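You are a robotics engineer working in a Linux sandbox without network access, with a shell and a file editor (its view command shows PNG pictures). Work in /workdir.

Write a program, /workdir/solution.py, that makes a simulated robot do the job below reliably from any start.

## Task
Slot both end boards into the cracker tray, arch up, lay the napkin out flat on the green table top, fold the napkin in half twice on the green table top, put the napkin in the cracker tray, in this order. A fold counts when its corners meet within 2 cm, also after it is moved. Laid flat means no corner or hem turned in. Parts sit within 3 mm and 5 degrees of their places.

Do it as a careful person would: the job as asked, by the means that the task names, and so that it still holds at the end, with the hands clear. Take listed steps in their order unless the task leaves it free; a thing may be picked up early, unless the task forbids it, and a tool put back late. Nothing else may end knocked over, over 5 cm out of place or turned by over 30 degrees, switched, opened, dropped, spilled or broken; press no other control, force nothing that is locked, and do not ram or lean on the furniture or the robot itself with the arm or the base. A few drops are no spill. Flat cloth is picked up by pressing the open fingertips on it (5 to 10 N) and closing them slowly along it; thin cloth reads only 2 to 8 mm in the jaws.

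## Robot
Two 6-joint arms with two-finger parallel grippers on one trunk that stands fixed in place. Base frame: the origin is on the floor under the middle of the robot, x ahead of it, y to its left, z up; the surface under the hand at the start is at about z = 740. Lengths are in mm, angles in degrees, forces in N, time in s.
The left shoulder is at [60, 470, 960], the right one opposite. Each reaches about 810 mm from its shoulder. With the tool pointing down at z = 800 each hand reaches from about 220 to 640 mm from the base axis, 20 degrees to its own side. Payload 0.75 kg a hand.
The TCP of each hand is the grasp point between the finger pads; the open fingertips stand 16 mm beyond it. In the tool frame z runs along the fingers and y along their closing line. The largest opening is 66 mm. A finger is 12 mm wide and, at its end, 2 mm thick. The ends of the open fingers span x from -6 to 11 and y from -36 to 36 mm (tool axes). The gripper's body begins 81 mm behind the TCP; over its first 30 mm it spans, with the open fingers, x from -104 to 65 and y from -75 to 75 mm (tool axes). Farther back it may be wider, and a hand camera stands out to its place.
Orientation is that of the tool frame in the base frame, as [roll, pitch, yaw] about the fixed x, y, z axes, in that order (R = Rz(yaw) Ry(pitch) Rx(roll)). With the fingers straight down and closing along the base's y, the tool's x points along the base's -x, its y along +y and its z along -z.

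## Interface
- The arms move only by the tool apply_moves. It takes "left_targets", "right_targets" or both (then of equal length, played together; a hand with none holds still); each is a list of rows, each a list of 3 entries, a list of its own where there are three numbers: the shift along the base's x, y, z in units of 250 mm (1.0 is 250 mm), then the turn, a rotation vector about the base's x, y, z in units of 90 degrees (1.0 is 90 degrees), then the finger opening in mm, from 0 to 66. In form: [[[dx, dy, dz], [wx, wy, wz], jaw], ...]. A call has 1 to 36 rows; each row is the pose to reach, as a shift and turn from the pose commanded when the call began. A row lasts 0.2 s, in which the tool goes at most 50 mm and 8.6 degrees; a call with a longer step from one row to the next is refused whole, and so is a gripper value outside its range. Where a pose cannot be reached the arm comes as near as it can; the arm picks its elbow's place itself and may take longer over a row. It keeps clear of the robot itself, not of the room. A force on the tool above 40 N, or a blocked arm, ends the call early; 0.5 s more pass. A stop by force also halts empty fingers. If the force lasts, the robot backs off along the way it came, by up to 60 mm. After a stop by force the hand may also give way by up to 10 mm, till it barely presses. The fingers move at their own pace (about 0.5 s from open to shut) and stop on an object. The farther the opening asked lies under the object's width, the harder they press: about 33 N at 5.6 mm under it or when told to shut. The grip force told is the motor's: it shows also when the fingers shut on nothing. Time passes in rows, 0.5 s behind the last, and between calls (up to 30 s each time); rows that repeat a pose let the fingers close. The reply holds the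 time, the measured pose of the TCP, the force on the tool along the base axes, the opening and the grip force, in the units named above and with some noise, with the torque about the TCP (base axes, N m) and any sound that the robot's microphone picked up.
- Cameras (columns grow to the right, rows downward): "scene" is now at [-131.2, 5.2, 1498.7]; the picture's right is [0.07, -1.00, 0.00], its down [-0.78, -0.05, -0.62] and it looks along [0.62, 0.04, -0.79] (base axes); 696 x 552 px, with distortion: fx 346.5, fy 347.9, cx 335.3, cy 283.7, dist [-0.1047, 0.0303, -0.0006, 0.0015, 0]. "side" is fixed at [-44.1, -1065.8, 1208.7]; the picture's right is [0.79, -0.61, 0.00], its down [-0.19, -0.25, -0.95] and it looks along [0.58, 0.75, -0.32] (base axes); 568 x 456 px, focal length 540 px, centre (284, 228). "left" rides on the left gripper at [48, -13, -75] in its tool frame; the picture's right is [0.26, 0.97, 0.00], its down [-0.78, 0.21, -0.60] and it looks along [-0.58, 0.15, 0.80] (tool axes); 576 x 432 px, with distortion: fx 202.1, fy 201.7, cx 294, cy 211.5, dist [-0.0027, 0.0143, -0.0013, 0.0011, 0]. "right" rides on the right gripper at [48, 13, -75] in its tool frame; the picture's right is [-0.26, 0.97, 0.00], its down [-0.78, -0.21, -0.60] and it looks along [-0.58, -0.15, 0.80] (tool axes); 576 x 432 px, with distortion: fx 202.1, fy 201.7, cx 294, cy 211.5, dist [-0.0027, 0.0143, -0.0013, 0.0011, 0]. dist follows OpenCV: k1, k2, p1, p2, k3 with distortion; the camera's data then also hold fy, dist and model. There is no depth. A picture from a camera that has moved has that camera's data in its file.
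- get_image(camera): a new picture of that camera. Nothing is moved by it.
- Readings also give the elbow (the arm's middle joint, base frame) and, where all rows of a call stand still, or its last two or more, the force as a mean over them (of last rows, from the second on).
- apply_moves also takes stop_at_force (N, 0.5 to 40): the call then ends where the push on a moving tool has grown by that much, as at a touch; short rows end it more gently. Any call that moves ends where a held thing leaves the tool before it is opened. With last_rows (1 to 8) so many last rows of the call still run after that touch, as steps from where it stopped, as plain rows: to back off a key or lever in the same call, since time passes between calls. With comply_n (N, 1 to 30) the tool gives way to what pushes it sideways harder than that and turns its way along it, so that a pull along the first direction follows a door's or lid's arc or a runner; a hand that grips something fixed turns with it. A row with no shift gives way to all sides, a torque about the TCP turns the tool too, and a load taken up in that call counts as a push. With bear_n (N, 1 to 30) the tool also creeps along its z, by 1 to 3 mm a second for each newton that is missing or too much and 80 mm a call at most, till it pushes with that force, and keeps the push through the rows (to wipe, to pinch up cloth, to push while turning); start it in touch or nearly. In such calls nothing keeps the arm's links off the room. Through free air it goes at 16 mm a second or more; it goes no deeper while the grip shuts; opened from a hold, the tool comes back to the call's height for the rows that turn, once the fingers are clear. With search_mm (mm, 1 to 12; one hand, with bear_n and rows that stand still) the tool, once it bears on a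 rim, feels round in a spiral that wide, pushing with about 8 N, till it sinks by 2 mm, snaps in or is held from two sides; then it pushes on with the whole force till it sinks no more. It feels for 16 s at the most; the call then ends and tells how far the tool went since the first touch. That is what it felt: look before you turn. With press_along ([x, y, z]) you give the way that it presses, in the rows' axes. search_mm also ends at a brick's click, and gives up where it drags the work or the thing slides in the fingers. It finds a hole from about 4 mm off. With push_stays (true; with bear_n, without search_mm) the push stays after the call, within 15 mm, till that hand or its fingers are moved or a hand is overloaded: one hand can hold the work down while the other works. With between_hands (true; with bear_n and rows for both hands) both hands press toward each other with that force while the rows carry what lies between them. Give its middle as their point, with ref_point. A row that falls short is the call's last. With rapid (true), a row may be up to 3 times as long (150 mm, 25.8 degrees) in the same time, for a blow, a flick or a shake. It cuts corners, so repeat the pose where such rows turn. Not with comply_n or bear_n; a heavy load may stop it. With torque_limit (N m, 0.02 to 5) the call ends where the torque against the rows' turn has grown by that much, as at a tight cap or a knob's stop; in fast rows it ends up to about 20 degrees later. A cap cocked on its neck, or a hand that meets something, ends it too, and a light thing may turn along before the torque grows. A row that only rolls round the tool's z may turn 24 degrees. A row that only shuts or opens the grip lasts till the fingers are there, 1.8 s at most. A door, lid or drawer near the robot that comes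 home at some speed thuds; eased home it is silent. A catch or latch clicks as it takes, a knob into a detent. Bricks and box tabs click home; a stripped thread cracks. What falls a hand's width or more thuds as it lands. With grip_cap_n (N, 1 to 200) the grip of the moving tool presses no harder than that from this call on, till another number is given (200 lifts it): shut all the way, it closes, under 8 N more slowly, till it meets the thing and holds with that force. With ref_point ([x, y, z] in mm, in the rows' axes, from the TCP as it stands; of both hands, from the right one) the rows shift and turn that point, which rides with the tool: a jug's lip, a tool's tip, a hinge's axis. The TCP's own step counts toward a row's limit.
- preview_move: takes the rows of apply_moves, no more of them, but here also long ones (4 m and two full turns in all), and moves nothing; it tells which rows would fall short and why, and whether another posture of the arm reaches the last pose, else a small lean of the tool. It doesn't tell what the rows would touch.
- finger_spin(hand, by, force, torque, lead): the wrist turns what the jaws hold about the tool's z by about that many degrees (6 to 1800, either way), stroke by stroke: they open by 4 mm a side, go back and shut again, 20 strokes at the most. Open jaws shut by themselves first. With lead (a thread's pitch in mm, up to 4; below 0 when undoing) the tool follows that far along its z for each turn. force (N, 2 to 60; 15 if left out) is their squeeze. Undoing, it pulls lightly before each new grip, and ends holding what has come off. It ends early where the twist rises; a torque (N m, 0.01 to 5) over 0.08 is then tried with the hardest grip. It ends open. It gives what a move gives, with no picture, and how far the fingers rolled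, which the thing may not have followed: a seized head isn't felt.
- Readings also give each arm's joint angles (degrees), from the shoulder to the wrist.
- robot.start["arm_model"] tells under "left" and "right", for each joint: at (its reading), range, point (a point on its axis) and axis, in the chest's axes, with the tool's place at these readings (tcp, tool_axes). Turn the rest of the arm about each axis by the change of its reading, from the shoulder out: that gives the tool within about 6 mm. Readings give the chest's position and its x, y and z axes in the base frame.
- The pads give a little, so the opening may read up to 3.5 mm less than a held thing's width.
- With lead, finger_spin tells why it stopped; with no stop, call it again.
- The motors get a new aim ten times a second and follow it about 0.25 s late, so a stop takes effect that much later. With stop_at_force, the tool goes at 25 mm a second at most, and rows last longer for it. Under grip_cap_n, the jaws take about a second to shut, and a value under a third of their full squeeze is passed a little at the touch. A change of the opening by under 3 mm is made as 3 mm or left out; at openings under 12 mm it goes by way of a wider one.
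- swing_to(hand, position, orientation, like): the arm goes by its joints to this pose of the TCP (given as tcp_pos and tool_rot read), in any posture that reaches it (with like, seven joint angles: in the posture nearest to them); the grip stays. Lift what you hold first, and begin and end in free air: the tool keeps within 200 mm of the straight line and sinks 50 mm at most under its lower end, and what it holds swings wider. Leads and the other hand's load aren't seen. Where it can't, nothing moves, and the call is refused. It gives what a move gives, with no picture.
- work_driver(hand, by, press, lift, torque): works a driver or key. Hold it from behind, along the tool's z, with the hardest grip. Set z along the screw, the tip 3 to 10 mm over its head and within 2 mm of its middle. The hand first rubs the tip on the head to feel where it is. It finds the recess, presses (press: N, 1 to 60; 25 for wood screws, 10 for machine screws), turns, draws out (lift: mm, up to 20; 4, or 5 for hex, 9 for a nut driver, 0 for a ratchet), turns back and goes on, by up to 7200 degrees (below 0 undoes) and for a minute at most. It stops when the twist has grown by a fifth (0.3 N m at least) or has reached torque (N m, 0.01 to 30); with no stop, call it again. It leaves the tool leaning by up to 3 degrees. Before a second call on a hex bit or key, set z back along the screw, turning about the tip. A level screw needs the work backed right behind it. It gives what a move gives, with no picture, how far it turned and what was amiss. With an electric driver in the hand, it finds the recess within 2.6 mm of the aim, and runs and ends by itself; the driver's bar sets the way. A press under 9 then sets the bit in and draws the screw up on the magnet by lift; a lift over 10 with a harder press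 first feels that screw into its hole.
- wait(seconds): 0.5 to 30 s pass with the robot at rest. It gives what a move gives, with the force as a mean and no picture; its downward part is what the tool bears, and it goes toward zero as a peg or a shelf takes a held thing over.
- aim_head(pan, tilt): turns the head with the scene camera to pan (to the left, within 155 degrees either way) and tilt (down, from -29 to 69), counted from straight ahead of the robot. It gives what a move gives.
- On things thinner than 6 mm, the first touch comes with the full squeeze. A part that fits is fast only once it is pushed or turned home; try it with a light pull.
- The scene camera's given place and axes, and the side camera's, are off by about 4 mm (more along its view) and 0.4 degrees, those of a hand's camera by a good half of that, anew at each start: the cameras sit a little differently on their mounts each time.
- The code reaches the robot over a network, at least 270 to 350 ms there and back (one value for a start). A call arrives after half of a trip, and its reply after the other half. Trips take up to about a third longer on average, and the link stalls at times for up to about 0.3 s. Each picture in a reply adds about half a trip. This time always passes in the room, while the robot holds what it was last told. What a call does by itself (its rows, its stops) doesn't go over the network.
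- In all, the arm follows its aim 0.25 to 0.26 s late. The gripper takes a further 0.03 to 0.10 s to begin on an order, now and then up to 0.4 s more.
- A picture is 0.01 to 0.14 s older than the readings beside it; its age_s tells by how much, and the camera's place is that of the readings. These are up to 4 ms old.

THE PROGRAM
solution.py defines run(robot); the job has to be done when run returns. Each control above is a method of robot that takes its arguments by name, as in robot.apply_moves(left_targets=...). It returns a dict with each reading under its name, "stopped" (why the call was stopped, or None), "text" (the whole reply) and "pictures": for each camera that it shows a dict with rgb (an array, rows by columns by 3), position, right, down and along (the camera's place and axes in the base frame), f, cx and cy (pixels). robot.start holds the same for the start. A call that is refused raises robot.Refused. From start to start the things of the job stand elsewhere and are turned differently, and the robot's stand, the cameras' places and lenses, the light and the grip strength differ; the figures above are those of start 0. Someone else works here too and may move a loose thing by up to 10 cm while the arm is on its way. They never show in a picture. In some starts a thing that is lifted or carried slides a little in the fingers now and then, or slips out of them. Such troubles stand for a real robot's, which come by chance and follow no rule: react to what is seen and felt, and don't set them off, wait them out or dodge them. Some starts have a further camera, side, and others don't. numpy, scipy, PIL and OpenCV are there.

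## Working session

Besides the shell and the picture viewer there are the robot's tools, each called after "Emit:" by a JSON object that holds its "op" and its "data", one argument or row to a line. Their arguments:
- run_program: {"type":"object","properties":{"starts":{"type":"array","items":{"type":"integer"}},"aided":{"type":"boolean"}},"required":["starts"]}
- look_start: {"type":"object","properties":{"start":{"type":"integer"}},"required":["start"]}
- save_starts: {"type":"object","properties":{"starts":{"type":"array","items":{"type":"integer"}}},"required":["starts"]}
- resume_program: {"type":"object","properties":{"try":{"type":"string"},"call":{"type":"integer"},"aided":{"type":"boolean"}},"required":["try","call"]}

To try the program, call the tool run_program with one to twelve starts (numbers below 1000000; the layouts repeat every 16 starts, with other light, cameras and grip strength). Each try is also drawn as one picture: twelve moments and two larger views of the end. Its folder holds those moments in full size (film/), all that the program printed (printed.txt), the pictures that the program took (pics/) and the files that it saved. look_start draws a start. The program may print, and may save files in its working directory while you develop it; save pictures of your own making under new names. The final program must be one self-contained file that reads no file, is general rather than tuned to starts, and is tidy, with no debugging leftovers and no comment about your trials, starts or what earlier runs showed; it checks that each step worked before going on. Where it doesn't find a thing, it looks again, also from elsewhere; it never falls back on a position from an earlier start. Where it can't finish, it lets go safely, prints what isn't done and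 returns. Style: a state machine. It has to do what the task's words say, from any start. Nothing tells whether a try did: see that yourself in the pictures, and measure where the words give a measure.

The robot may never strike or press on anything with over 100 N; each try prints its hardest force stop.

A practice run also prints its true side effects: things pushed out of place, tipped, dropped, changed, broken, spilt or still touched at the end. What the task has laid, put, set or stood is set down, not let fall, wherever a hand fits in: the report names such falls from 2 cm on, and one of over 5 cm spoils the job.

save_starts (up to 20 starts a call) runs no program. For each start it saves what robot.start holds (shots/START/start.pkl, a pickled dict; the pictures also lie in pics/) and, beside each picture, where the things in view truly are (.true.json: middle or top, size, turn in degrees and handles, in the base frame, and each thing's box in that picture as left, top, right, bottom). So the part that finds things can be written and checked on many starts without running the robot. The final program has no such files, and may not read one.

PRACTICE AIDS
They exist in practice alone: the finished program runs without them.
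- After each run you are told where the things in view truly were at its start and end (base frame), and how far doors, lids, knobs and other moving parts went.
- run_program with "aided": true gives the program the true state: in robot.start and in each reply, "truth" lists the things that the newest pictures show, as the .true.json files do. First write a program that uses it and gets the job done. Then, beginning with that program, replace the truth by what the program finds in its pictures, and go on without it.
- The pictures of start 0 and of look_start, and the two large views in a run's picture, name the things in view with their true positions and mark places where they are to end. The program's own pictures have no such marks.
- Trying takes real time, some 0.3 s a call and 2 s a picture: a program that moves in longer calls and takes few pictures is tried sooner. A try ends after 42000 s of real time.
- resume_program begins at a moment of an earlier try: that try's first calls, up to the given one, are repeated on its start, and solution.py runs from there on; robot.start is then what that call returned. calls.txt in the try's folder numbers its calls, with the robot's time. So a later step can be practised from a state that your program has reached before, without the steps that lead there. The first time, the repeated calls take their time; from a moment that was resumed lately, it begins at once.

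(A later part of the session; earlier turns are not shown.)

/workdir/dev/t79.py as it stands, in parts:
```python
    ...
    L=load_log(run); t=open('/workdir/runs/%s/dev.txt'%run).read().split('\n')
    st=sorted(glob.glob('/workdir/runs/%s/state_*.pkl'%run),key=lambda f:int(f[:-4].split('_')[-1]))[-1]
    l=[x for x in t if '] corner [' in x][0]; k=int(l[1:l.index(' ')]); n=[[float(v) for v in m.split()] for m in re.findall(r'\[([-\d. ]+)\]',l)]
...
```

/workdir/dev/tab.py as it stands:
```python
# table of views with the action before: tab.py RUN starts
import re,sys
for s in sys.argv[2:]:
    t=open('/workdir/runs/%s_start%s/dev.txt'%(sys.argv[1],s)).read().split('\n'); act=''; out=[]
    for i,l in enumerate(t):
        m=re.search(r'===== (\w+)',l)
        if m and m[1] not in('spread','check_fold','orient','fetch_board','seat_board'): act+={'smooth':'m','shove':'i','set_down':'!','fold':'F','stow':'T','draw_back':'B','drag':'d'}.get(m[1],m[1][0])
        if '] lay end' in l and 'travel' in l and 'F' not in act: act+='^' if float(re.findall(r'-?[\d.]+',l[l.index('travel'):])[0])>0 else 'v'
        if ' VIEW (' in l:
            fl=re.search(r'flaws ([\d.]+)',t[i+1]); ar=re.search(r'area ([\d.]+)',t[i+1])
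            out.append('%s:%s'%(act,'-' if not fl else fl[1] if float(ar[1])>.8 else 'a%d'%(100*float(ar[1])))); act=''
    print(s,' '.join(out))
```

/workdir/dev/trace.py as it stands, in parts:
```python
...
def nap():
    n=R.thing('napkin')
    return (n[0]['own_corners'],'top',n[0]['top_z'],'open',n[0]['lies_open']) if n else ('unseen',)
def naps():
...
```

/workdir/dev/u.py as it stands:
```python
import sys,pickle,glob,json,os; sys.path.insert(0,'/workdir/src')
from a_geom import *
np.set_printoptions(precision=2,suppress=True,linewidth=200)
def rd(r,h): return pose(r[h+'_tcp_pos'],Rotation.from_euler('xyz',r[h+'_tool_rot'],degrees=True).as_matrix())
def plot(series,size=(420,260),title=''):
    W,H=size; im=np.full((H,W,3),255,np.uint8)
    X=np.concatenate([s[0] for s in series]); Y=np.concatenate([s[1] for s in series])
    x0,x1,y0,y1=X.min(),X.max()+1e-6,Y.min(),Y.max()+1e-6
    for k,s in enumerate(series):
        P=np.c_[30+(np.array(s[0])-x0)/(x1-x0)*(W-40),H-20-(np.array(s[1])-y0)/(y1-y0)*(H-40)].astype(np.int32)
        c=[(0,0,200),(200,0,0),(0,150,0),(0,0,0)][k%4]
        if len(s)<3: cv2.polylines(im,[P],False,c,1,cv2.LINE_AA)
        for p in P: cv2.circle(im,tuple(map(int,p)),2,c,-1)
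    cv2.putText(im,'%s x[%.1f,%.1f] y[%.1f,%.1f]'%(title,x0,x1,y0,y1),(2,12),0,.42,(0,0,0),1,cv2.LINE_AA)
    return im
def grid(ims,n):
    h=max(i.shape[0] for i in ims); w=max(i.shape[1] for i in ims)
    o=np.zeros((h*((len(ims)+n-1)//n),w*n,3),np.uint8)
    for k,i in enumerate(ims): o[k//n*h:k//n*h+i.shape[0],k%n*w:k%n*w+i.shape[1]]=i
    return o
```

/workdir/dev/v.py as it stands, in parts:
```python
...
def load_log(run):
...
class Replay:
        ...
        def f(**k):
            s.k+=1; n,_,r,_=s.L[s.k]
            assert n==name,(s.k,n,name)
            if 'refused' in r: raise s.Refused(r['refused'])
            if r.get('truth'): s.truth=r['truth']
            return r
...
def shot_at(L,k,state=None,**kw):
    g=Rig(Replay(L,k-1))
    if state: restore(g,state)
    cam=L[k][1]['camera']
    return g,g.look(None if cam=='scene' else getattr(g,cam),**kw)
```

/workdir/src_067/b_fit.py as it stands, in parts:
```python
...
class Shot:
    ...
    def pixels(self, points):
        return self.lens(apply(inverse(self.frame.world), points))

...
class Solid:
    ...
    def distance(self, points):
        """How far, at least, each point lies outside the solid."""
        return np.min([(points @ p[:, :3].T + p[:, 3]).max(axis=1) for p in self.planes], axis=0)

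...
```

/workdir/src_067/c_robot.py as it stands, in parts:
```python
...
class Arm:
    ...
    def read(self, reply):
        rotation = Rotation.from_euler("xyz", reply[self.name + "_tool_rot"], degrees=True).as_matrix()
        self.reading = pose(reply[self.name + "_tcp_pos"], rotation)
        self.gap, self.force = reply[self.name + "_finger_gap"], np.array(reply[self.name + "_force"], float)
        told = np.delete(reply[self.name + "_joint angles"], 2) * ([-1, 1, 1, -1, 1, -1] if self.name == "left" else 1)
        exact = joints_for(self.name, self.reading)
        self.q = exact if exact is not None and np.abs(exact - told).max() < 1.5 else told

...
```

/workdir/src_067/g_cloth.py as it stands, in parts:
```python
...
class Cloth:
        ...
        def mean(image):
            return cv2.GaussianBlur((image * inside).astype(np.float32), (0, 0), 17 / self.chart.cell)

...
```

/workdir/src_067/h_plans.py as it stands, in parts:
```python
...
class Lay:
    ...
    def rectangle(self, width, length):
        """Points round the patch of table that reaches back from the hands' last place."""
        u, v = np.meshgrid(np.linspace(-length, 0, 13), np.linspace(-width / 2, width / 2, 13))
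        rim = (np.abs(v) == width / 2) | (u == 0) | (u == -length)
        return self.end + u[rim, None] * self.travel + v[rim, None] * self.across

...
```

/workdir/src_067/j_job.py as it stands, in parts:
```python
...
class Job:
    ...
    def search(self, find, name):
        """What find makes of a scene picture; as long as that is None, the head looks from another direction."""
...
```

```bash
cd /workdir
python3 dev/tab.py 067 64 65 66 67 68 70 71 74 76 77 78 79 2>&1 | cut -c1-220 | head -120
```

```text
64 c:a28 d:a45 h^:5.6 t:4.0 iB:a78 :0.9 F:a27 a:a26 a:a27 g:a26 Ti:-
65 :a24 d:a44 hv:a47 hv:a78 h:a63 hv:6.5 iB:a78 :1.2 thv:4.3 iB:4.9 :3.5 thv:3.0 iB:5.0 :2.5 thv:4.5
66 :a31 d:a50 h^:a70 h:a71 hv:5.9 iB:a78 :1.0 F:a26 a:a24 a:a24 g:a24 Ti:-
67 c:a30 d:a45 h^:a72 h!:a24 p:a27 d:a28 hv:a47 h^:2.3 t:5.3 iB:4.1 :1.0 F:a27 a:a26 a:a27 g:a27 Ti:-
68 :a26 d:a39 h^:a66 hv:9.4 h^:2.9 iB:a69 :0.9 F:a26 a:a26 a:a26 g:a26 Ti:-
70 :a25 d:a45 h!:a19 p:a19 d:a18 hd:a19 d:a20 hd:a21 d:a21 h^:a48 hv:6.2 iB:a65 :1.1 t:6.7 iB:a73 :1.5 t:3.4 iB:a70 :1.0 t:10.7
71 :a28 d:a35 hv:a55 h^:2.1 iB:6.1 :0.8 F:a27 a:a26 g:a26 Ti:-
74 :a30 d:a54 h^:4.7 t:6.1 h:6.1 t:a78 h^:2.2 t:12.4 hv:3.2 iB:a66 :0.9 F:a27 :a27 p:a31 d:a31 h^:a37 h!:a36
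76 :a32 d:a48 h^:4.0 t:4.9 h^:0.6 F:a26 a:a26 g:a25 Ti:-
77 :a23 d:a67 h^:8.2 hv:4.1 iB:a67 :0.4 F:a27 a:a27 a:a27 g:a27 Ti:- :- r!:a20 p:a30 d:a31 hv:a32
78 c:a26 d:a51 hv:a72 h^:2.9 t:2.5 iB:4.5 :1.0 iB:4.1 :0.9 F:a27 a:a25 a:a26 g:a26 Ti:-
79 :a28 d:a48 h^:9.3 hv:4.0 iB:a64 :0.5 F:a27 a:a26 g:a26 Ti:-
```

```bash
cd /workdir; cat > dev/st.py <<'E'
import sys,re
for s in sys.argv[2:]:
    L=open('/workdir/runs/%s_start%s/dev.txt'%(sys.argv[1],s)).read().split('\n')
    k=[i for i,l in enumerate(L) if '===== fold' in l]
    if not k: continue
    print('---',s)
    on=False
    for l in L[k[0]:]:
        if '===== spread' in l and on: break
        if '===== check_fold' in l: on=True
        if on and re.search(r'VIEW|sight|straddled|pinch |follow|released|END',l):
            l=re.sub(r"stowed.*","",l); l=re.sub(r" open \S+","",l); l=re.sub(r"\[\('crack.*","",l)
            print(l[:190])
E
python3 dev/st.py 067 64 66 67 77
```

```text
--- 64
[139 t331 r2099] VIEW (445,-84,2) (462,-60,2) (455,-70,2) (458,-68,2) top 20 d [ 4  9 12 17 21 29] 
[148 t356 r2345] VIEW (452,81,1) (421,97,2) (437,87,2) (435,90,2) top 20 d [ 4 16 16 19 19 35] 
[157 t377 r2495] VIEW (389,112,1) (353,106,2) (374,109,2) (370,110,2) top 20 d [ 4 15 17 19 21 37] 
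[159 t384 r2516] sight [375.8 133.4] 19.0 (389,112,1) (353,106,2) (374,109,2) (370,110,2) top 20 d [ 4 15 17 19 21 37]
[165 t392 r2607] straddled miss [-0.8  0. ] (388,115,1) (352,108,2) (372,111,2) (369,112,2) top 20 d [ 3 17 17 19 20 37]
[170 t400 r2698] sight [377.9 129.2] 12.0 (387,117,3) (363,112,2) (377,111,2) (372,114,2) top 21 d [ 6  9 12 14 15 25]
[173 t404 r2742] straddled miss [0.4 0.3] (387,117,3) (363,113,2) (377,112,2) (372,114,2) top 21 d [ 5  9 11 14 15 24]
[178 t411 r2838] sight [380.9 124.1] 7.5 (386,118,7) (368,114,3) (379,111,1) (375,114,2) top 21 d [ 5  7 12 12 13 19]
[182 t416 r2902] straddled miss [ 0.5 -1.6] (386,118,7) (368,114,3) (379,112,1) (375,115,2) top 21 d [ 5  7 11 11 12 19]
[187 t423 r3013] sight [383.8 121.7] 4.0 (384,119,8) (373,113,2) (382,112,2) (379,115,2) top 21 d [ 4  6  9  9  9 14]
[190 t431 r3058] VIEW (384,119,9) (373,113,2) (382,112,2) (379,115,2) top 21 d [ 4  6  9  9 10 14] 
[195 t441 r3130] sight [ 376.1 -124.4] 2.0 (386,115,8) (372,112,2) (383,110,0) (380,113,1) top 21 d [ 4  8  9 10 11 16]
[199 t446 r3211] straddled miss [0.7 0.2] (386,115,8) (372,112,2) (383,110,0) (379,113,1) top 21 d [ 5  7 10 10 11 16]
[201 t450 r3269] pinch r tip [378. -98. 743.] F [-6. -7. 12.] gap 3.1 fl 0.8 (386,115,8) (370,111,3) (383,110,0) (379,113,1) top 29 d [ 5  9 10 10 13 17]
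[204 t458 r3372] follow r tip [379. -96. 764.] F [-1. -0. -3.] gap 3.1 fl 0.8 (387,117,6) (369,110,2) (381,111,2) (378,113,2) top 47 d [ 4  9  9 11 12 20]
[207 t465 r3483] follow r tip [ 489. -435.  756.] F [-4. -0.  4.] gap 3.1 fl 0.8 (379,-252,13) (363,-274,9) (412,-241,13) (385,-252,9) top 44 d [ 7 27 29 31 35 59]
[209 t470 r3528] released (378,-251,13) (362,-274,9) (412,-241,13) (385,-252,9) top 42 d [ 8 28 29 32 35 60]
[211 t476 r3552] VIEW (378,-251,13) (362,-274,9) (412,-241,13) (385,-252,9) top 42 d [ 8 28 29 32 35 60] 
[211 t476 r3552] END (378,-251,13) (362,-274,9) (412,-241,13) (385,-252,9) top 42 d [ 8 28 29 32 35 60] 
--- 66
[150 t358 r2418] VIEW (449,-76,2) (442,-73,1) (443,-82,2) (402,13,3) top 34 d [  8   8   9  95 101 103] 
[159 t384 r2641] VIEW (428,105,1) (436,89,1) (445,91,3) (358,36,2) top 35 d [  9  18  22  94  98 103] 
[168 t405 r2750] VIEW (380,115,1) (392,103,1) (399,109,3) (347,20,2) top 20 d [  9  17  20  94 101 103] 
[170 t412 r2773] sight [387.4 129.4] 10.5 (380,115,1) (392,103,1) (399,109,3) (347,20,2) top 20 d [  9  17  20  94 101 103]
[176 t420 r2849] straddled miss [-0.5  0.4] (380,115,1) (392,103,1) (399,109,3) (347,20,2) top 21 d [  9  17  20  94 101 103]
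[181 t426 r2929] sight [388.3 121.8] 3.0 (389,114,4) (392,104,1) (396,110,5) (347,21,2) top 21 d [  8   8  11  94 102 102]
[184 t434 r2961] VIEW (389,114,4) (391,104,1) (396,110,5) (347,20,2) top 21 d [  8   9  11  95 103 103] 
[189 t444 r3021] sight [ 340.5 -111.7] 2.0 (391,112,1) (393,100,0) (398,106,1) (347,20,2) top 21 d [  8   9  12  92 100 102]
[192 t448 r3087] straddled miss [ 0.3 -0.2] (391,112,1) (393,100,0) (398,106,1) (347,20,2) top 21 d [  8   9  12  92 100 102]
[194 t452 r3142] pinch r tip [341. -83. 743.] F [-6. -7. 14.] gap 8.7 fl 1.5 (391,112,1) (393,100,0) (398,106,1) (345,21,2) top 30 d [  8   9  12  92 100 102]
[197 t460 r3253] follow r tip [342. -81. 763.] F [ 1. -1. -4.] gap 2.3 fl 1.5 (390,111,2) (391,101,1) (397,107,2) (345,19,2) top 49 d [  8   9  10  94 102 102]
[200 t467 r3359] follow r tip [ 493. -416.  755.] F [-5. -0.  4.] gap 2.3 fl 1.5 (347,-269,10) (352,-271,9) (354,-269,9) (394,-354,10) top 40 d [ 3  5  7 93 94 97]
[202 t470 r3386] released (347,-270,10) (351,-272,9) (353,-269,10) (395,-354,10) top 38 d [ 4  5  6 93 95 97]
[204 t476 r3403] VIEW (347,-270,10) (351,-272,9) (353,-269,10) (395,-354,10) top 38 d [ 4  5  6 93 95 97] 
[204 t476 r3403] END (347,-270,10) (351,-272,9) (353,-269,10) (395,-354,10) top 38 d [ 4  5  6 93 95 97] 
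--- 67
[217 t544 r3801] VIEW (454,-34,1) (452,-19,17) (439,-49,9) (459,-21,6) top 28 d [13 15 22 23 34 35] 
[226 t569 r4020] VIEW (424,150,1) (409,144,17) (441,140,9) (409,151,5) top 28 d [14 16 21 23 33 34] 
[235 t591 r4183] VIEW (388,159,1) (375,148,17) (408,155,9) (374,154,5) top 29 d [13 15 22 23 34 35] 
[237 t598 r4211] sight [405.2 161.2] 9.5 (388,159,1) (375,148,17) (408,155,9) (374,154,5) top 29 d [13 15 22 23 34 35]
[243 t605 r4302] straddled miss [ 0.3 -0.6] (388,158,1) (371,142,14) (408,154,11) (373,154,1) top 29 d [16 18 23 27 36 39]
[248 t614 r4419] sight [398.7 159.1] 5.5 (398,158,1) (381,147,17) (414,149,15) (384,151,4) top 29 d [14 16 23 26 32 33]
[251 t622 r4472] VIEW (398,158,1) (381,147,17) (415,149,15) (384,150,4) top 28 d [14 16 24 26 33 34] 
[256 t633 r4537] sight [355.  -77.2] 3.5 (404,155,0) (390,141,16) (420,147,12) (389,148,1) top 28 d [17 17 22 25 31 33]
[259 t637 r4595] straddled miss [-0.5 -0.3] (404,154,0) (390,140,16) (420,147,11) (389,148,1) top 29 d [16 17 21 25 31 33]
[261 t640 r4652] pinch r tip [363. -50. 742.] F [-3. -6.  6.] gap 2.3 fl 0.3 (405,154,0) (390,140,15) (422,147,10) (390,147,1) top 36 d [16 17 21 25 33 33]
[264 t648 r4760] follow r tip [362. -48. 760.] F [ 1. -1. -3.] gap 2.3 fl 0.3 (405,154,1) (386,140,16) (422,147,11) (390,147,3) top 53 d [15 17 21 28 33 37]
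[267 t655 r4884] follow r tip [ 494. -344.  754.] F [-6. -2.  6.] gap 2.3 fl 0.3 (379,-158,9) (365,-205,23) (394,-162,20) (374,-177,11) top 52 d [19 20 27 32 51 52]
[269 t659 r4955] released (379,-158,9) (365,-205,23) (394,-163,20) (374,-177,11) top 57 d [19 20 26 32 51 51]
[271 t665 r4986] VIEW (379,-158,9) (365,-205,23) (394,-163,20) (374,-177,11) top 57 d [19 20 26 32 51 51] 
[271 t665 r4986] END (379,-158,9) (365,-205,23) (394,-163,20) (374,-177,11) top 57 d [19 20 26 32 51 51] 
--- 77
[146 t348 r2337] VIEW (481,-45,2) (499,-15,1) (499,-29,1) (482,-47,1) top 20 d [ 2 14 24 25 35 36] 
[155 t374 r2543] VIEW (475,139,2) (445,153,1) (458,154,1) (477,140,1) top 21 d [ 2 13 23 24 33 35] 
[164 t396 r2665] VIEW (510,93,2) (488,122,1) (500,118,1) (512,97,1) top 21 d [ 5 13 24 27 35 36] 
[166 t403 r2682] sight [343.  163.9] 7.0 (510,93,2) (488,122,1) (500,118,1) (512,97,1) top 21 d [ 5 13 24 27 35 36]
[178 t418 r2833] straddled miss [-3.7  2.1] (510,93,2) (487,122,1) (500,118,1) (512,97,1) top 20 d [ 5 14 24 27 35 37]
[183 t425 r2913] sight [349.2 161.4] 2.0 (510,95,2) (488,122,1) (501,118,1) (512,98,1) top 20 d [ 4 14 23 25 34 35]
[186 t432 r2945] VIEW (510,95,2) (488,122,1) (501,118,1) (512,98,1) top 20 d [ 4 14 23 25 34 35] 
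[191 t443 r3002] sight [442.  -68.6] 0.0 (512,92,2) (490,119,1) (503,115,1) (514,95,1) top 18 d [ 4 14 23 25 34 35]
[194 t448 r3050] straddled miss [ 0.  -0.4] (512,91,2) (490,119,1) (503,115,1) (514,94,1) top 18 d [ 4 14 24 26 35 36]
[196 t451 r3100] pinch r tip [434. -42. 743.] F [-6. -7. 10.] gap 3.1 fl 1.6 (507,67,2) (493,108,1) (503,99,2) (509,73,1) top 22 d [ 6 13 27 32 38 43]
[199 t458 r3189] follow r tip [435. -38. 765.] F [ 3.  3. -3.] gap 3.1 fl 1.6 (508,67,2) (493,108,1) (503,98,2) (510,71,1) top 40 d [ 5 14 28 31 41 44]
[202 t466 r3285] follow r tip [ 274. -320.  752.] F [ 1. -1.  8.] gap 3.1 fl 1.6 (399,-349,9) (452,-71,1) (478,-101,4) (419,-329,9) top 58 d [ 28  40 236 260 260 283]
[204 t468 r3315] released (400,-347,9) (451,-72,1) (477,-104,3) (418,-329,9) top 57 d [ 25  41 233 255 259 280]
[206 t472 r3325] VIEW (400,-347,9) (451,-72,1) (477,-104,3) (418,-329,9) top 57 d [ 25  41 233 255 259 280] 
[206 t472 r3325] END (400,-347,9) (451,-72,1) (477,-104,3) (418,-329,9) top 57 d [ 25  41 233 255 259 280] 
```

```bash
cd /workdir; python3 dev/st.py 067 68 71 76 78 79 74| grep -v straddled | cut -c1-150; cat dev/sq.py; cat dev/v.py
```

```text
--- 68
[158 t405 r2753] VIEW (493,-38,2) (500,-32,5) (498,-39,1) (500,-35,2) top 15 d [ 4  5  5  8  8 10] 
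[167 t430 r2981] VIEW (496,119,2) (490,126,5) (497,124,1) (493,127,2) top 14 d [ 4  5  5  8  9 10] 
[176 t453 r3151] VIEW (426,156,2) (415,157,5) (424,161,1) (419,160,2) top 14 d [ 5  5  6  8 11 11] 
[178 t460 r3171] sight [426.3 162.1] 2.5 (426,156,2) (415,157,5) (424,161,1) (419,160,2) top 14 d [ 5  5  6  8 11 11]
[180 t467 r3193] VIEW (426,156,2) (415,157,5) (424,161,1) (419,160,2) top 14 d [ 5  5  6  8 11 11] 
[185 t478 r3248] sight [386.7 -77.2] 2.0 (429,153,2) (417,154,3) (426,159,0) (421,158,1) top 14 d [ 5  6  7  9 11 12]
[190 t486 r3377] pinch r tip [392. -47. 743.] F [-7. -8. 12.] gap 2.9 fl 0.5 (429,152,2) (418,153,3) (427,158,0) (421,157,1) top 20 d [ 5  6  7  9 11 
[193 t494 r3469] follow r tip [392. -46. 762.] F [ 0.  0. -2.] gap 2.9 fl 0.5 (429,151,2) (418,153,4) (427,157,1) (422,156,2) top 32 d [ 5  5  6  9 10
[196 t501 r3567] follow r tip [ 284. -339.  754.] F [-0. -0. 15.] gap 2.9 fl 0.5 (407,-180,11) (399,-178,12) (407,-167,9) (406,-169,10) top 26 d [ 2  
[198 t505 r3611] released (405,-177,11) (397,-176,12) (404,-164,9) (403,-165,10) top 33 d [ 2  8 12 13 13 14]
[200 t508 r3622] VIEW (405,-177,11) (397,-176,12) (404,-164,9) (403,-165,10) top 33 d [ 2  8 12 13 13 14] 
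[200 t508 r3622] END (405,-177,11) (397,-176,12) (404,-164,9) (403,-165,10) top 33 d [ 2  8 12 13 13 14] 
--- 71
[146 t355 r2502] VIEW (481,-89,5) (497,-71,1) (487,-79,1) (487,-82,2) top 18 d [ 3 10 12 13 15 24] 
[155 t380 r2717] VIEW (489,110,4) (462,115,2) (480,110,1) (482,112,2) top 19 d [ 3  8  9 19 20 28] 
[157 t387 r2738] sight [485.4 125.9] 14.0 (489,110,4) (462,115,2) (480,110,1) (482,112,2) top 19 d [ 3  8  9 19 20 28]
[168 t403 r2928] sight [484.4 122.2] 9.0 (487,113,4) (466,115,1) (479,111,1) (482,113,2) top 19 d [ 4  5  9 14 16 21]
[177 t416 r3095] sight [483.5 120.7] 6.5 (487,114,3) (468,115,1) (479,111,1) (482,113,2) top 18 d [ 4  5  9 12 14 19]
[190 t435 r3313] sight [478.4 122.9] 7.5 (482,115,6) (465,117,1) (476,113,1) (478,115,2) top 16 d [ 3  6  8 12 13 18]
[193 t443 r3346] VIEW (482,115,6) (465,117,1) (476,113,1) (478,115,2) top 15 d [ 3  6  8 12 13 18] 
[198 t454 r3394] sight [ 376.2 -104. ] 2.0 (483,115,3) (466,118,2) (476,113,0) (479,115,1) top 15 d [ 4  4  8 11 13 17]
[204 t463 r3498] pinch r tip [390. -73. 743.] F [-5. -7. 15.] gap 2.6 fl 0.6 (483,115,3) (465,118,2) (476,113,0) (479,115,1) top 29 d [ 4  4  8 12 14 
[207 t471 r3587] follow r tip [393. -71. 767.] F [ 2.  2. -4.] gap 2.6 fl 0.6 (483,114,4) (464,117,2) (476,113,1) (479,115,2) top 49 d [ 4  5  8 13 15
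[210 t479 r3678] follow r tip [ 545. -419.  758.] F [-7. -0.  7.] gap 2.6 fl 0.6 (410,-259,13) (402,-279,10) (405,-258,9) (406,-259,12) top 40 d [ 3  
[212 t482 r3701] released (411,-259,13) (402,-279,10) (406,-258,10) (407,-259,12) top 40 d [ 2  4  6 21 21 22]
[214 t489 r3720] VIEW (411,-259,13) (402,-279,10) (406,-258,10) (407,-259,12) top 40 d [ 2  4  6 21 21 22] 
[214 t489 r3720] END (411,-259,13) (402,-279,10) (406,-258,10) (407,-259,12) top 40 d [ 2  4  6 21 21 22] 
--- 76
[134 t333 r2280] VIEW (449,-76,1) (465,-54,2) (458,-61,1) (462,-60,1) top 22 d [ 4  7 10 17 21 27] 
[143 t358 r2479] VIEW (422,129,1) (394,131,2) (406,128,1) (403,132,2) top 25 d [ 5  9 12 16 19 28] 
[145 t365 r2501] sight [419.9 141.2] 12.5 (422,129,1) (394,131,2) (406,128,1) (403,132,2) top 25 d [ 5  9 12 16 19 28]
[156 t381 r2668] sight [419.2 139.4] 9.5 (421,131,2) (402,133,2) (409,128,1) (405,130,1) top 23 d [ 4  4  9 12 16 19]
[165 t395 r2837] sight [418.6 139.3] 9.0 (420,131,1) (402,133,2) (409,128,1) (406,130,1) top 23 d [ 4  5  9 11 14 18]
[173 t407 r2988] sight [420.1 132.6] 3.0 (421,132,3) (413,133,3) (412,128,1) (410,130,1) top 21 d [ 3  5  5  8 10 11]
[176 t415 r3034] VIEW (421,132,3) (413,133,3) (412,128,1) (410,130,1) top 21 d [ 3  5  5  8 10 11] 
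[181 t426 r3093] sight [ 351.5 -102.8] 1.5 (425,127,6) (418,128,7) (417,123,0) (415,125,1) top 21 d [ 3  7  7  9 11 11]
[186 t435 r3190] pinch r tip [357. -72. 742.] F [-4. -4.  8.] gap 2.6 fl 0.6 (427,126,5) (420,128,5) (417,123,0) (415,125,1) top 29 d [ 3  7  7  8 12 
[189 t442 r3292] follow r tip [357. -67. 764.] F [ 1.  1. -3.] gap 2.2 fl 0.6 (428,127,3) (420,128,4) (417,124,1) (414,126,1) top 49 d [ 4  6  7  8 12
[192 t450 r3403] follow r tip [ 476. -389.  755.] F [-5. -1.  7.] gap 2.2 fl 0.6 (378,-196,12) (370,-207,11) (366,-203,9) (365,-204,10) top 36 d [ 2  
[194 t453 r3455] released (375,-196,12) (367,-208,11) (364,-203,9) (363,-204,10) top 31 d [ 2  6  6 13 14 15]
[196 t460 r3484] VIEW (375,-196,12) (367,-208,11) (364,-203,9) (363,-204,10) top 31 d [ 2  6  6 13 14 15] 
[196 t460 r3484] END (375,-196,12) (367,-208,11) (364,-203,9) (363,-204,10) top 31 d [ 2  6  6 13 14 15] 
--- 78
[179 t448 r2795] VIEW (443,-66,2) (424,-65,2) (448,-63,4) (441,-57,1) top 26 d [ 6  9 10 19 19 24] 
[188 t474 r3018] VIEW (437,130,2) (442,112,2) (434,134,5) (428,126,1) top 26 d [ 6 10 11 19 20 24] 
[197 t497 r3167] VIEW (391,142,2) (403,128,2) (388,144,5) (385,135,1) top 27 d [ 5  9 10 18 19 22] 
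[199 t504 r3187] sight [389.9 142.5] 2.5 (391,142,2) (403,128,2) (388,144,5) (385,135,1) top 27 d [ 5  9 10 18 19 22]
[201 t511 r3206] VIEW (391,142,2) (403,128,2) (388,144,5) (385,135,1) top 27 d [ 5  9 10 18 19 22] 
[206 t522 r3246] sight [348.9 -95.6] 2.5 (393,140,1) (404,126,2) (389,141,8) (387,133,0) top 27 d [ 8  9 11 18 18 22]
[216 t537 r3395] pinch r tip [348. -70. 744.] F [-8. -9. 11.] gap 5.0 fl 2.5 (393,140,1) (404,126,2) (389,142,7) (387,133,0) top 31 d [ 7  9 12 18 18 
[219 t544 r3524] follow r tip [347. -67. 761.] F [ 1. -1. -3.] gap 2.0 fl 2.5 (393,139,2) (405,125,2) (391,141,4) (387,133,1) top 46 d [ 3  9  9 18 20
[222 t552 r3643] follow r tip [ 503. -366.  756.] F [-5. -1.  4.] gap 2.0 fl 2.5 (350,-210,9) (368,-208,10) (355,-211,13) (349,-214,9) top 41 d [ 4  6
[224 t555 r3679] released (350,-209,9) (368,-208,10) (355,-211,13) (348,-214,9) top 32 d [ 5  7  9 14 18 21]
[226 t562 r3705] VIEW (350,-209,9) (368,-208,10) (355,-211,13) (348,-214,9) top 32 d [ 5  7  9 14 18 21] 
[226 t562 r3705] END (350,-209,9) (368,-208,10) (355,-211,13) (348,-214,9) top 32 d [ 5  7  9 14 18 21] 
--- 79
[142 t354 r2242] VIEW (443,51,4) (440,37,1) (443,38,1) (442,51,3) top 17 d [ 1  3 13 13 14 15] 
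[151 t379 r2447] VIEW (411,225,4) (425,226,1) (423,228,1) (411,224,3) top 17 d [ 1  3 13 13 14 14] 
[153 t386 r2470] sight [429.1 232.4] 2.5 (411,225,4) (425,226,1) (423,228,1) (411,224,3) top 17 d [ 1  3 13 13 14 14]
[155 t394 r2492] VIEW (411,225,4) (425,226,1) (423,228,1) (411,224,3) top 17 d [ 1  3 13 13 14 14] 
[160 t404 r2561] sight [303.2  22.7] 2.0 (416,221,3) (430,222,0) (428,224,1) (416,221,2) top 17 d [ 1  3 12 13 14 14]
[167 t415 r2747] pinch r tip [323.  51. 743.] F [-0. -0.  2.] gap 3.0 fl 1.0 (417,221,3) (431,221,0) (430,223,1) (417,220,2) top 26 d [ 1  2 13 13 14 
[170 t422 r2882] follow r tip [324.  51. 765.] F [ 3.  3. -2.] gap 3.0 fl 1.0 (416,219,4) (430,220,1) (428,222,1) (416,219,3) top 48 d [ 1  3 13 13 14
[173 t429 r3002] follow r tip [ 440. -252.  754.] F [-5. -2.  6.] gap 3.0 fl 1.0 (311,-102,12) (309,-89,9) (310,-88,9) (309,-100,10) top 40 d [ 1  3 1
[175 t434 r3073] released (309,-102,12) (310,-88,9) (312,-88,9) (309,-100,11) top 39 d [ 2  2 12 13 14 15]
[177 t440 r3094] VIEW (309,-102,12) (310,-88,9) (312,-88,9) (309,-100,11) top 39 d [ 2  2 12 13 14 15] 
[177 t440 r3094] END (309,-102,12) (310,-88,9) (312,-88,9) (309,-100,11) top 39 d [ 2  2 12 13 14 15] 
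--- 74
[190 t493 r3207] VIEW (419,-87,2) (456,-56,1) (431,-80,1) (436,-66,2) top 37 d [14 15 22 27 35 48] 
# sequence of top-down views with the action that led to each: sq.py RUN start [first last]
from v import *
import sys
run,s=sys.argv[1:3]; a,b=(int(x) for x in (sys.argv[3:5] or (0,9999))); W=int(os.environ.get('W',235)); PX=int(os.environ.get('PX',300)); ims=[]
L=load_log('%s_start%s'%(run,s)); t=open('/workdir/runs/%s_start%s/dev.txt'%(run,s)).read().split('\n')
st=sorted(glob.glob('/workdir/runs/%s_start%s/state_*.pkl'%(run,s)),key=lambda f:int(f[:-4].split('_')[-1]))[-1]
act=''; prev=None
def num(x): return [float(v) for v in re.findall(r'-?[\d.]+',x)]
for i,l in enumerate(t):
    m=re.search(r'===== (\w+)',l)
    if m and m[1] not in('spread','check_fold'): act+=m[1][:2]+' '
    if prev is not None:
        im,px=prev
        if '] take ' in l:
            for p in re.findall(r'[lr] \[([^\]]*)\]',l): cv2.drawMarker(im,px(num(p)),(255,0,255),cv2.MARKER_CROSS,10,2)
        if '] stroke ' in l:
            for p,d in re.findall(r'[lr] \[([^\]]*)\][^\[]*\[([^\]]*)\]',l): cv2.arrowedLine(im,px(num(p)),px(np.add(num(p),num(d))),(255,0,0),2,tipLength=.25)
    if '] lay end' in l and 'travel' in l: act+=('^' if num(l[l.index('travel'):])[0]>0 else 'v')+('F' if 'FLIP' in l else '')+' '
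    if ' VIEW (' in l:
        k=int(l[1:l.index(' ')]); prev=None
        if not a<=k<=b: act=''; continue
        C=np.array([[float(x) for x in m.split(',')] for m in re.findall(r'\(([-\d,]+)\)',l)])
        g,sh=shot_at(L,k,st); m=np.array([x for x in L[k][2]['truth'] if x['name']=='napkin'][0]['centre'][:2])
        u,v=np.meshgrid(np.linspace(W,-W,PX),np.linspace(W,-W,PX),indexing='ij')
        P=np.c_[(m[0]+u).ravel(),(m[1]+v).ravel(),np.full(u.size,743.)]
        im=cv2.remap(sh.rgb,*sh.pixels(P).reshape(PX,PX,2).astype(np.float32).transpose(2,0,1),cv2.INTER_CUBIC)[:,:,::-1].clip(0,255).astype(np.uint8).copy()
        px=lambda c,m=m:(int((W-c[1]+m[1])/2/W*PX),int((W-c[0]+m[0])/2/W*PX))
        for c in C: cv2.circle(im,px(c),3,(0,0,255),-1)
        fl=re.search(r'flaws ([\d.]+)',t[i+1]); 
        cv2.rectangle(im,(0,0),(PX,15),(0,0,0),-1)
        cv2.putText(im,'%s@%d %s f%s o%s t%s'%(s,k,act[-14:],fl and fl[1],re.search(r'open ([\d.]+)',l)[1][1:],re.search(r'top (\d+)',l)[1]),(2,11),0,.4,(255,255,255)); ims.append(im); prev=im,px; act=''
R=1500//PX; ims+=[ims[0]*0]*(-len(ims)%R)
cv2.imwrite(os.environ.get('O','/workdir/v/a.png'),np.vstack([np.hstack(ims[k:k+R]) for k in range(0,len(ims),R)]))
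from u import *
import re
for f in sorted(glob.glob('/workdir/src/[b-y]_*.py')): exec(compile(open(f).read(),f,'exec'))
def draw(shot,bodies,others=(),k=2,crop=None):
    im=cv2.resize(shot.rgb[:,:,::-1].astype(np.uint8),None,fx=k,fy=k,interpolation=cv2.INTER_CUBIC)
    for c in cv2.findContours(shot.hidden,cv2.RETR_LIST,cv2.CHAIN_APPROX_NONE)[0]: cv2.polylines(im,[c*k],True,(255,128,0),1)
    A=[]
    for b in bodies:
        e=Edges(shot,b,list(bodies)+list(others))
        if not len(e.at): continue
        e.seek_edge(1.5); A.append(e.at)
        for p,w,m in zip(e.at,e.weight/e.density,e.misses()):
            cv2.circle(im,tuple(np.round(((p+.5)*k-.5)*16).astype(int)),14,(255,255,0) if w>.3 and abs(m)<.8 else (0,0,255),-1,cv2.LINE_AA,4)
    if crop and A:
        A=np.vstack(A); a=np.maximum((A.min(0)-crop)*k,0).astype(int); b=((A.max(0)+crop)*k).astype(int); im=im[a[1]:b[1],a[0]:b[0]]
    return im
class Fake:
    class Refused(Exception): pass
    def __init__(s,start): s.start=start
    def get_image(s,camera): return {'pictures':s.start['pictures']}
def start_rig(s): return Rig(Fake(pickle.load(open(f'/workdir/shots/{s}/start.pkl','rb'))))
def start_truth(s): return json.load(open(f'/workdir/shots/{s}/pics/000_scene.true.json'))['things']
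def load_log(run):
    d=glob.glob(f'/workdir/runs/{run}*')[0] if not os.path.isdir(run) else run
    L=pickle.load(open(d+'/log.pkl','rb')); files=sorted(glob.glob(d+'/pics/*.png'))
    by={}
    for f in files: by.setdefault(os.path.basename(f)[:-4].split('_')[1],[]).append(f)
    for cam,fs in by.items():
        ents=[e[2]['pictures'][cam] for e in L if cam in (e[2].get('pictures') or {})]
        for p,f in zip(ents[::-1],fs[::-1]): p['rgb']=cv2.imread(f)[:,:,::-1].copy(); p['file']=f
    return L
class Replay:
    class Refused(Exception): pass
    def __init__(s,L,at=0):
        s.L=L; s.k=at
        s.start=[e[2] for e in L[:at+1] if 'left_tcp_pos' in e[2]][-1]; s.truth=L[at][2].get('truth')
    def thing(s, name): return [t for t in s.truth or [] if t["name"] == name and "centre" in t]
    def __getattr__(s,name):
        def f(**k):
            s.k+=1; n,_,r,_=s.L[s.k]
            assert n==name,(s.k,n,name)
            if 'refused' in r: raise s.Refused(r['refused'])
            if r.get('truth'): s.truth=r['truth']
            return r
        return f
def restore(rig, path):
    d = pickle.load(open(path, "rb")); rig.head_error = d["head"]; rig.head_doubt=(1.0,0.12)
    for a in (rig.left, rig.right): a.offsets, a.mount, a.side, a.jaw = d["arms"][a.name]
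    return d["extra"]
def shot_at(L,k,state=None,**kw):
    g=Rig(Replay(L,k-1))
    if state: restore(g,state)
    cam=L[k][1]['camera']
    return g,g.look(None if cam=='scene' else getattr(g,cam),**kw)
```

```bash
cd /workdir/dev; cat > mv.py <<'E'
# top-down views: mv.py RUN start@call ...   (W, PX, Z env)
from v import *
import sys
run=sys.argv[1]; W=int(os.environ.get('W',150)); PX=int(os.environ.get('PX',300)); Z=float(os.environ.get('Z',743)); ims=[]; LL={}
for it in sys.argv[2:]:
    s,k=it.split('@'); k=int(k); r=run
    if ':' in s: r,s=s.split(':')
    d='%s_start%s'%(r,s)
    L=LL.setdefault(d,None) or load_log(d); LL[d]=L
    st=sorted(glob.glob('/workdir/runs/%s/state_*.pkl'%d),key=lambda f:int(f[:-4].split('_')[-1]))[-1]
    while L[k][0]!='get_image': k-=1
    g,sh=shot_at(L,k,st); n=[x for e in L[k::-1] for x in (e[2].get('truth') or []) if x['name']=='napkin'][0]; m=np.array(n['centre'][:2]); C=np.array(n['own_corners'])
    if os.environ.get('K'): m=C[:,:2].mean(0)
    u,v=np.meshgrid(np.linspace(W,-W,PX),np.linspace(W,-W,PX),indexing='ij')
    P=np.c_[(m[0]+u).ravel(),(m[1]+v).ravel(),np.full(u.size,Z)]
    im=cv2.remap(sh.rgb,*sh.pixels(P).reshape(PX,PX,2).astype(np.float32).transpose(2,0,1),cv2.INTER_CUBIC)[:,:,::-1].clip(0,255).astype(np.uint8).copy()
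    for j,c in enumerate(C): cv2.circle(im,(int((W-c[1]+m[1])/2/W*PX),int((W-c[0]+m[0])/2/W*PX)),2,[(0,0,255),(255,0,0),(255,0,255),(0,0,0)][j],-1)
    cv2.rectangle(im,(0,0),(PX,15),(0,0,0),-1); cv2.putText(im,'%s@%d %s d%d'%(s,k,L[k][1]['camera'],spatial.distance.pdist(C).max()),(2,11),0,.4,(255,255,255)); ims.append(im)
R=1500//PX; ims+=[ims[0]*0]*(-len(ims)%R)
cv2.imwrite(os.environ.get('O','/workdir/v/a.png'),np.vstack([np.hstack(ims[k:k+R]) for k in range(0,len(ims),R)]))
E
W=160 PX=300 python3 mv.py 067 64@139 64@157 64@190 64@211 74@190 66@140 66@150 66@168 66@204 71@214 67@217 67@235 67@271 77@146 77@164 68@158 68@200 76@134 76@196 78@226
```

```text
(no output)
```

View /workdir/v/a.png

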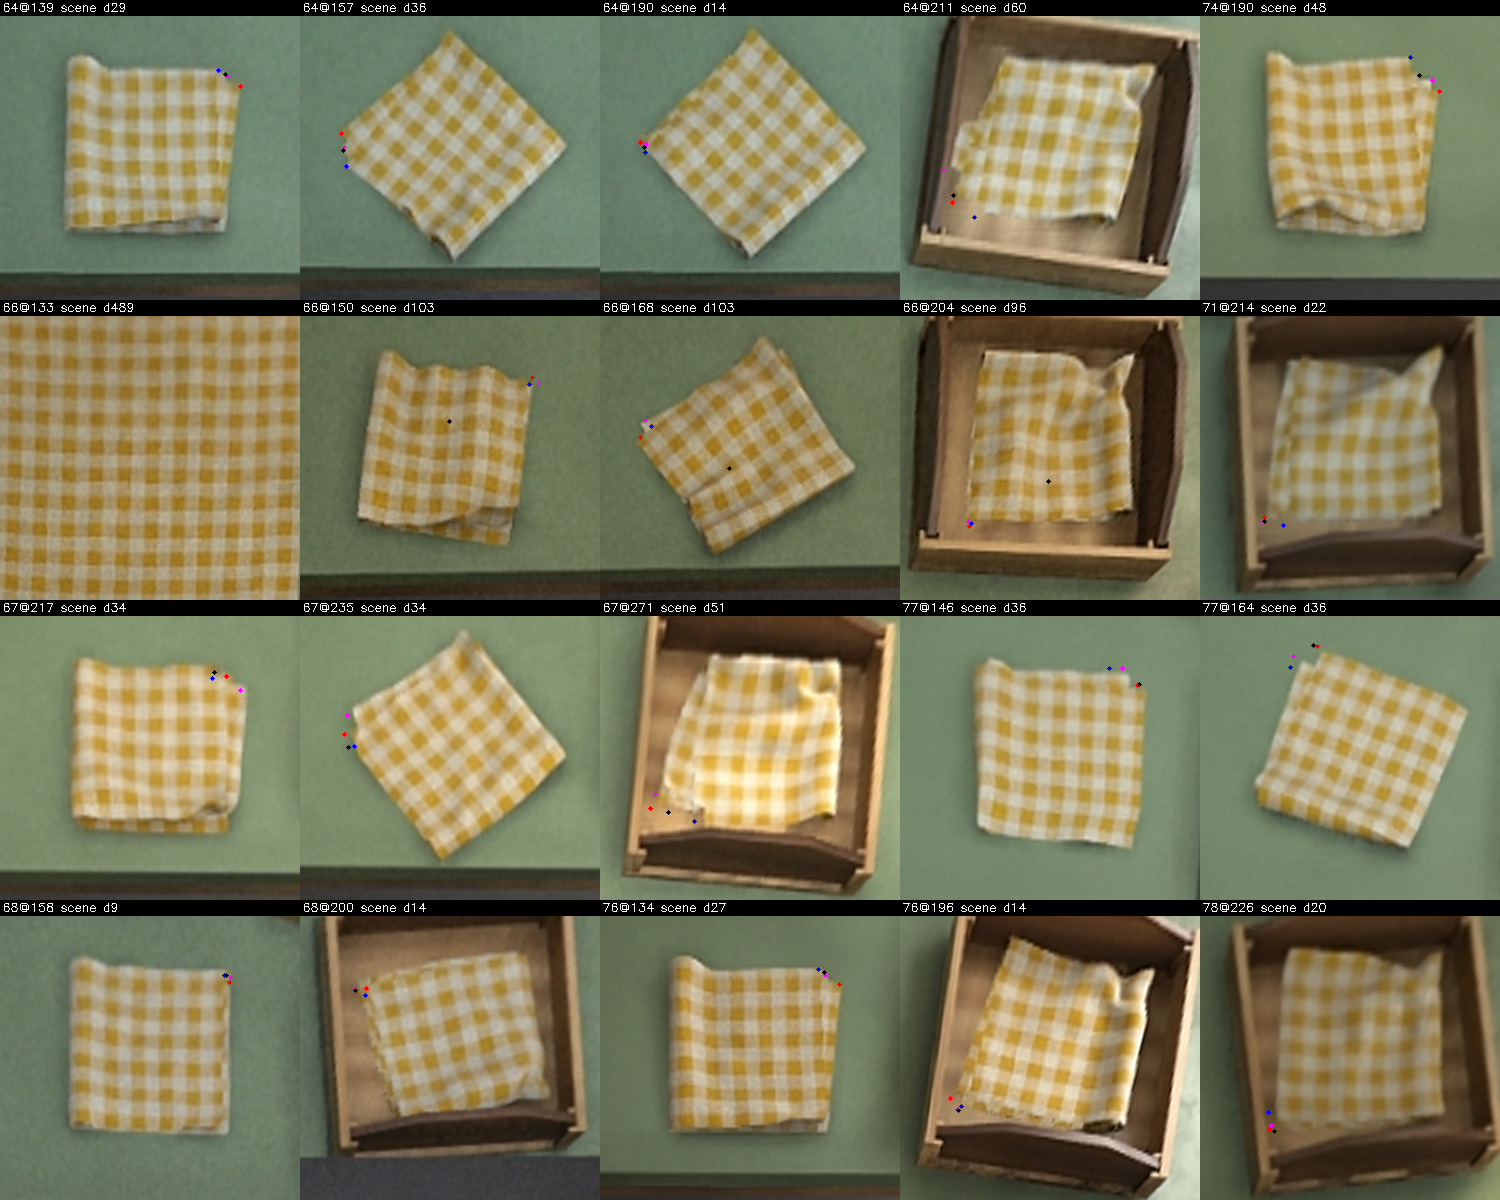

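```bash
cd /workdir; cat > dev/f2.py <<'E'
import sys,re,glob,numpy as np
np.set_printoptions(precision=0,suppress=True,linewidth=200)
def cs(l): return np.array([[float(x) for x in m.split(',')] for m in re.findall(r'\((-?\d+,-?\d+,-?\d+)\)',l)])
def tip(l,a): return np.array([float(x) for x in re.search(a+r' tip \[([^\]]*)\]',l)[1].split()])
f=lambda v:'('+','.join('%d'%round(x) for x in v)+')'
for d in sorted(glob.glob('/workdir/runs/06[157]_start*')):
    L=open(d+'/dev.txt').read().split('\n')
    for k in [i for i,l in enumerate(L) if '===== fold' in l]:
        e=next((j for j in range(k+1,len(L)) if '=====' in L[j]),len(L)); S=L[k:e]
        F=[l for l in S if '] follow' in l]; Rl=[l for l in S if '] released' in l]
        if len(F)<5 or len(Rl)<2: continue
        V=next(l for l in L[e:] if 'VIEW' in l); c=L[L.index(V)+1]
        C0=cs(F[0]); C1=cs(Rl[0]); C2=cs(F[3]); C3=cs(F[4]); C4=cs(V)
        o=np.argsort(C0[:,1]); st=o[:2][np.argsort(C0[o[:2],0])]; mv=o[2:][np.argsort(C0[o[2:],0])]  # near first = T
        Ts,Bs=st; Tm,Bm=mv
        print(d[-11:].replace('_start',' '),'f1 Ts-Bs',f(C1[Ts]-C1[Bs]),'Tm-Bm',f(C1[Tm]-C1[Bm]),'| high Tm',f(C2[Tm]-C2[Bs]),'Bm',f(C2[Bm]-C2[Bs]),'| end Ts',f(C4[Ts]-C4[Bs]),'Tm',f(C4[Tm]-C4[Bs]),'Bm',f(C4[Bm]-C4[Bs]),'Bs moved',f((C4[Bs]-C1[Bs])[:2]),'D',f((tip(F[4],'l')-tip(F[2],'r'))[:2]),re.search(r'top \d+',V)[0],'d',re.findall(r'\d+',V[V.index(' d ['):V.index('stowed')])[-1])
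E
python3 dev/f2.py
```

```text
061 32 f1 Ts-Bs (0,2,-5) Tm-Bm (-2,2,-1) | high Tm (1,11,0) Bm (-13,16,-3) | end Ts (0,3,-5) Tm (3,1,1) Bm (-16,12,-3) Bs moved (-6,-7) D (6,-4) top 26 d 22
061 35 f1 Ts-Bs (-9,-2,1) Tm-Bm (-1,-5,0) | high Tm (2,10,12) Bm (2,5,7) | end Ts (-7,-1,0) Tm (2,9,14) Bm (2,3,6) Bs moved (-2,0) D (4,0) top 16 d 19
061 39 f1 Ts-Bs (-3,-7,0) Tm-Bm (-5,-6,0) | high Tm (3,8,4) Bm (-14,-10,8) | end Ts (0,-5,-1) Tm (2,1,4) Bm (-17,-17,2) Bs moved (-5,-6) D (8,0) top 26 d 26
061 40 f1 Ts-Bs (-8,0,-4) Tm-Bm (-4,-1,-1) | high Tm (0,13,-1) Bm (-20,-14,-1) | end Ts (-7,1,-2) Tm (-2,3,1) Bm (-23,-20,-2) Bs moved (-3,-5) D (6,0) top 27 d 31
061 40 f1 Ts-Bs (4,-27,-1) Tm-Bm (-2,-7,-2) | high Tm (18,2,0) Bm (5,-30,3) | end Ts (3,-26,0) Tm (18,3,0) Bm (6,-33,0) Bs moved (-1,-6) D (6,1) top 23 d 38
061 41 f1 Ts-Bs (9,8,-7) Tm-Bm (-6,10,-1) | high Tm (24,24,-5) Bm (13,33,-6) | end Ts (12,8,-7) Tm (28,19,-5) Bm (14,28,-6) Bs moved (-26,-27) D (6,-2) top 34 d 34
061 43 f1 Ts-Bs (2,3,0) Tm-Bm (-2,5,-2) | high Tm (11,19,2) Bm (2,20,1) | end Ts (2,4,0) Tm (16,13,2) Bm (7,15,2) Bs moved (0,0) D (4,0) top 22 d 21
061 45 f1 Ts-Bs (-19,21,2) Tm-Bm (-11,11,-1) | high Tm (-10,-5,1) Bm (-12,-3,0) | end Ts (-16,24,0) Tm (-9,-12,0) Bm (-14,-9,0) Bs moved (-6,-5) D (7,-1) top 18 d 37
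061 47 f1 Ts-Bs (3,17,0) Tm-Bm (-3,17,0) | high Tm (30,40,0) Bm (11,34,4) | end Ts (6,20,0) Tm (26,33,1) Bm (7,29,4) Bs moved (-9,-9) D (6,-1) top 36 d 42
065 48 f1 Ts-Bs (-4,3,-1) Tm-Bm (-2,0,0) | high Tm (9,30,1) Bm (-7,6,1) | end Ts (-4,3,-1) Tm (-4,4,1) Bm (-24,-16,-1) Bs moved (-9,-8) D (1,0) top 30 d 29
065 48 f1 Ts-Bs (-3,1,-2) Tm-Bm (-3,2,-1) | high Tm (11,33,-1) Bm (-6,6,3) | end Ts (-3,3,-1) Tm (-2,10,0) Bm (-22,-12,-1) Bs moved (-4,-9) D (1,0) top 22 d 30
065 50 f1 Ts-Bs (1,-2,-1) Tm-Bm (-1,-1,-1) | high Tm (13,20,1) Bm (-2,-4,0) | end Ts (1,-2,-1) Tm (-2,-7,1) Bm (-18,-21,-1) Bs moved (-2,-5) D (1,0) top 20 d 28
065 51 f1 Ts-Bs (-5,-5,0) Tm-Bm (-6,-6,-1) | high Tm (9,32,3) Bm (-1,12,0) | end Ts (-5,-3,0) Tm (4,17,4) Bm (-9,-4,2) Bs moved (-1,-6) D (1,2) top 18 d 25
065 52 f1 Ts-Bs (-1,3,-1) Tm-Bm (-4,3,0) | high Tm (12,32,0) Bm (0,28,-1) | end Ts (0,5,-1) Tm (-1,4,2) Bm (-10,4,1) Bs moved (-1,-2) D (-1,-3) top 17 d 11
065 53 f1 Ts-Bs (3,-3,0) Tm-Bm (-3,-4,-1) | high Tm (17,25,0) Bm (3,-4,1) | end Ts (4,-1,0) Tm (10,8,1) Bm (-2,-11,1) Bs moved (-3,-6) D (1,-1) top 17 d 22
065 57 f1 Ts-Bs (-5,-2,0) Tm-Bm (-2,-3,-1) | high Tm (13,23,1) Bm (-7,-5,2) | end Ts (-5,-2,0) Tm (5,7,2) Bm (-17,-15,1) Bs moved (-7,-10) D (4,1) top 25 d 31
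065 58 f1 Ts-Bs (-2,-1,0) Tm-Bm (-1,-1,-5) | high Tm (9,41,4) Bm (0,26,7) | end Ts (-2,0,0) Tm (-2,8,3) Bm (-8,0,3) Bs moved (-1,-1) D (-1,-1) top 16 d 10
067 64 f1 Ts-Bs (-4,-2,0) Tm-Bm (-3,-4,-1) | high Tm (14,29,-1) Bm (0,2,1) | end Ts (-3,-2,0) Tm (4,8,0) Bm (-13,-16,0) Bs moved (-3,-6) D (0,2) top 20 d 29
067 66 f1 Ts-Bs (-6,5,-1) Tm-Bm (-3,3,-1) | high Tm (17,29,0) Bm (-29,110,1) | end Ts (-1,9,-1) Tm (6,6,0) Bm (-41,95,1) Bs moved (-19,-15) D (1,0) top 34 d 103
067 67 f1 Ts-Bs (-5,-15,-6) Tm-Bm (7,-31,0) | high Tm (9,29,9) Bm (-2,-2,6) | end Ts (-5,-13,-5) Tm (-7,2,11) Bm (-20,-28,3) Bs moved (-5,-5) D (0,1) top 28 d 35
067 68 f1 Ts-Bs (-2,-4,-2) Tm-Bm (3,-1,-4) | high Tm (12,35,-2) Bm (1,18,2) | end Ts (-2,-4,-1) Tm (0,3,3) Bm (-7,-3,0) Bs moved (0,-1) D (0,-2) top 15 d 10
067 71 f1 Ts-Bs (-5,0,-3) Tm-Bm (-3,-5,0) | high Tm (30,33,-2) Bm (13,9,1) | end Ts (0,3,-1) Tm (10,11,-1) Bm (-6,-7,3) Bs moved (-8,-8) D (1,-1) top 18 d 24
067 74 f1 Ts-Bs (-6,-16,-2) Tm-Bm (18,-15,0) | high Tm (30,39,-2) Bm (-7,-3,0) | end Ts (-5,-14,-1) Tm (20,10,-1) Bm (-17,-21,0) Bs moved (-1,-1) D (3,-1) top 37 d 48
067 76 f1 Ts-Bs (-4,-1,-2) Tm-Bm (-1,-5,-1) | high Tm (13,27,0) Bm (-2,-1,1) | end Ts (-4,-1,0) Tm (3,6,1) Bm (-13,-16,0) Bs moved (-2,-4) D (2,1) top 22 d 27
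067 77 f1 Ts-Bs (0,14,0) Tm-Bm (-25,12,0) | high Tm (-3,12,4) Bm (-6,7,1) | end Ts (0,14,0) Tm (-18,-16,1) Bm (-17,-18,0) Bs moved (0,0) D (3,-2) top 20 d 36
067 78 f1 Ts-Bs (-4,7,0) Tm-Bm (-7,9,-1) | high Tm (9,25,3) Bm (-5,20,0) | end Ts (-2,9,-1) Tm (5,3,2) Bm (-19,1,0) Bs moved (-17,-10) D (0,-1) top 26 d 24
067 79 f1 Ts-Bs (-3,-2,0) Tm-Bm (0,-3,-1) | high Tm (16,43,0) Bm (15,42,0) | end Ts (-3,-1,0) Tm (0,13,3) Bm (-1,13,2) Bs moved (-1,-2) D (0,2) top 17 d 15
```

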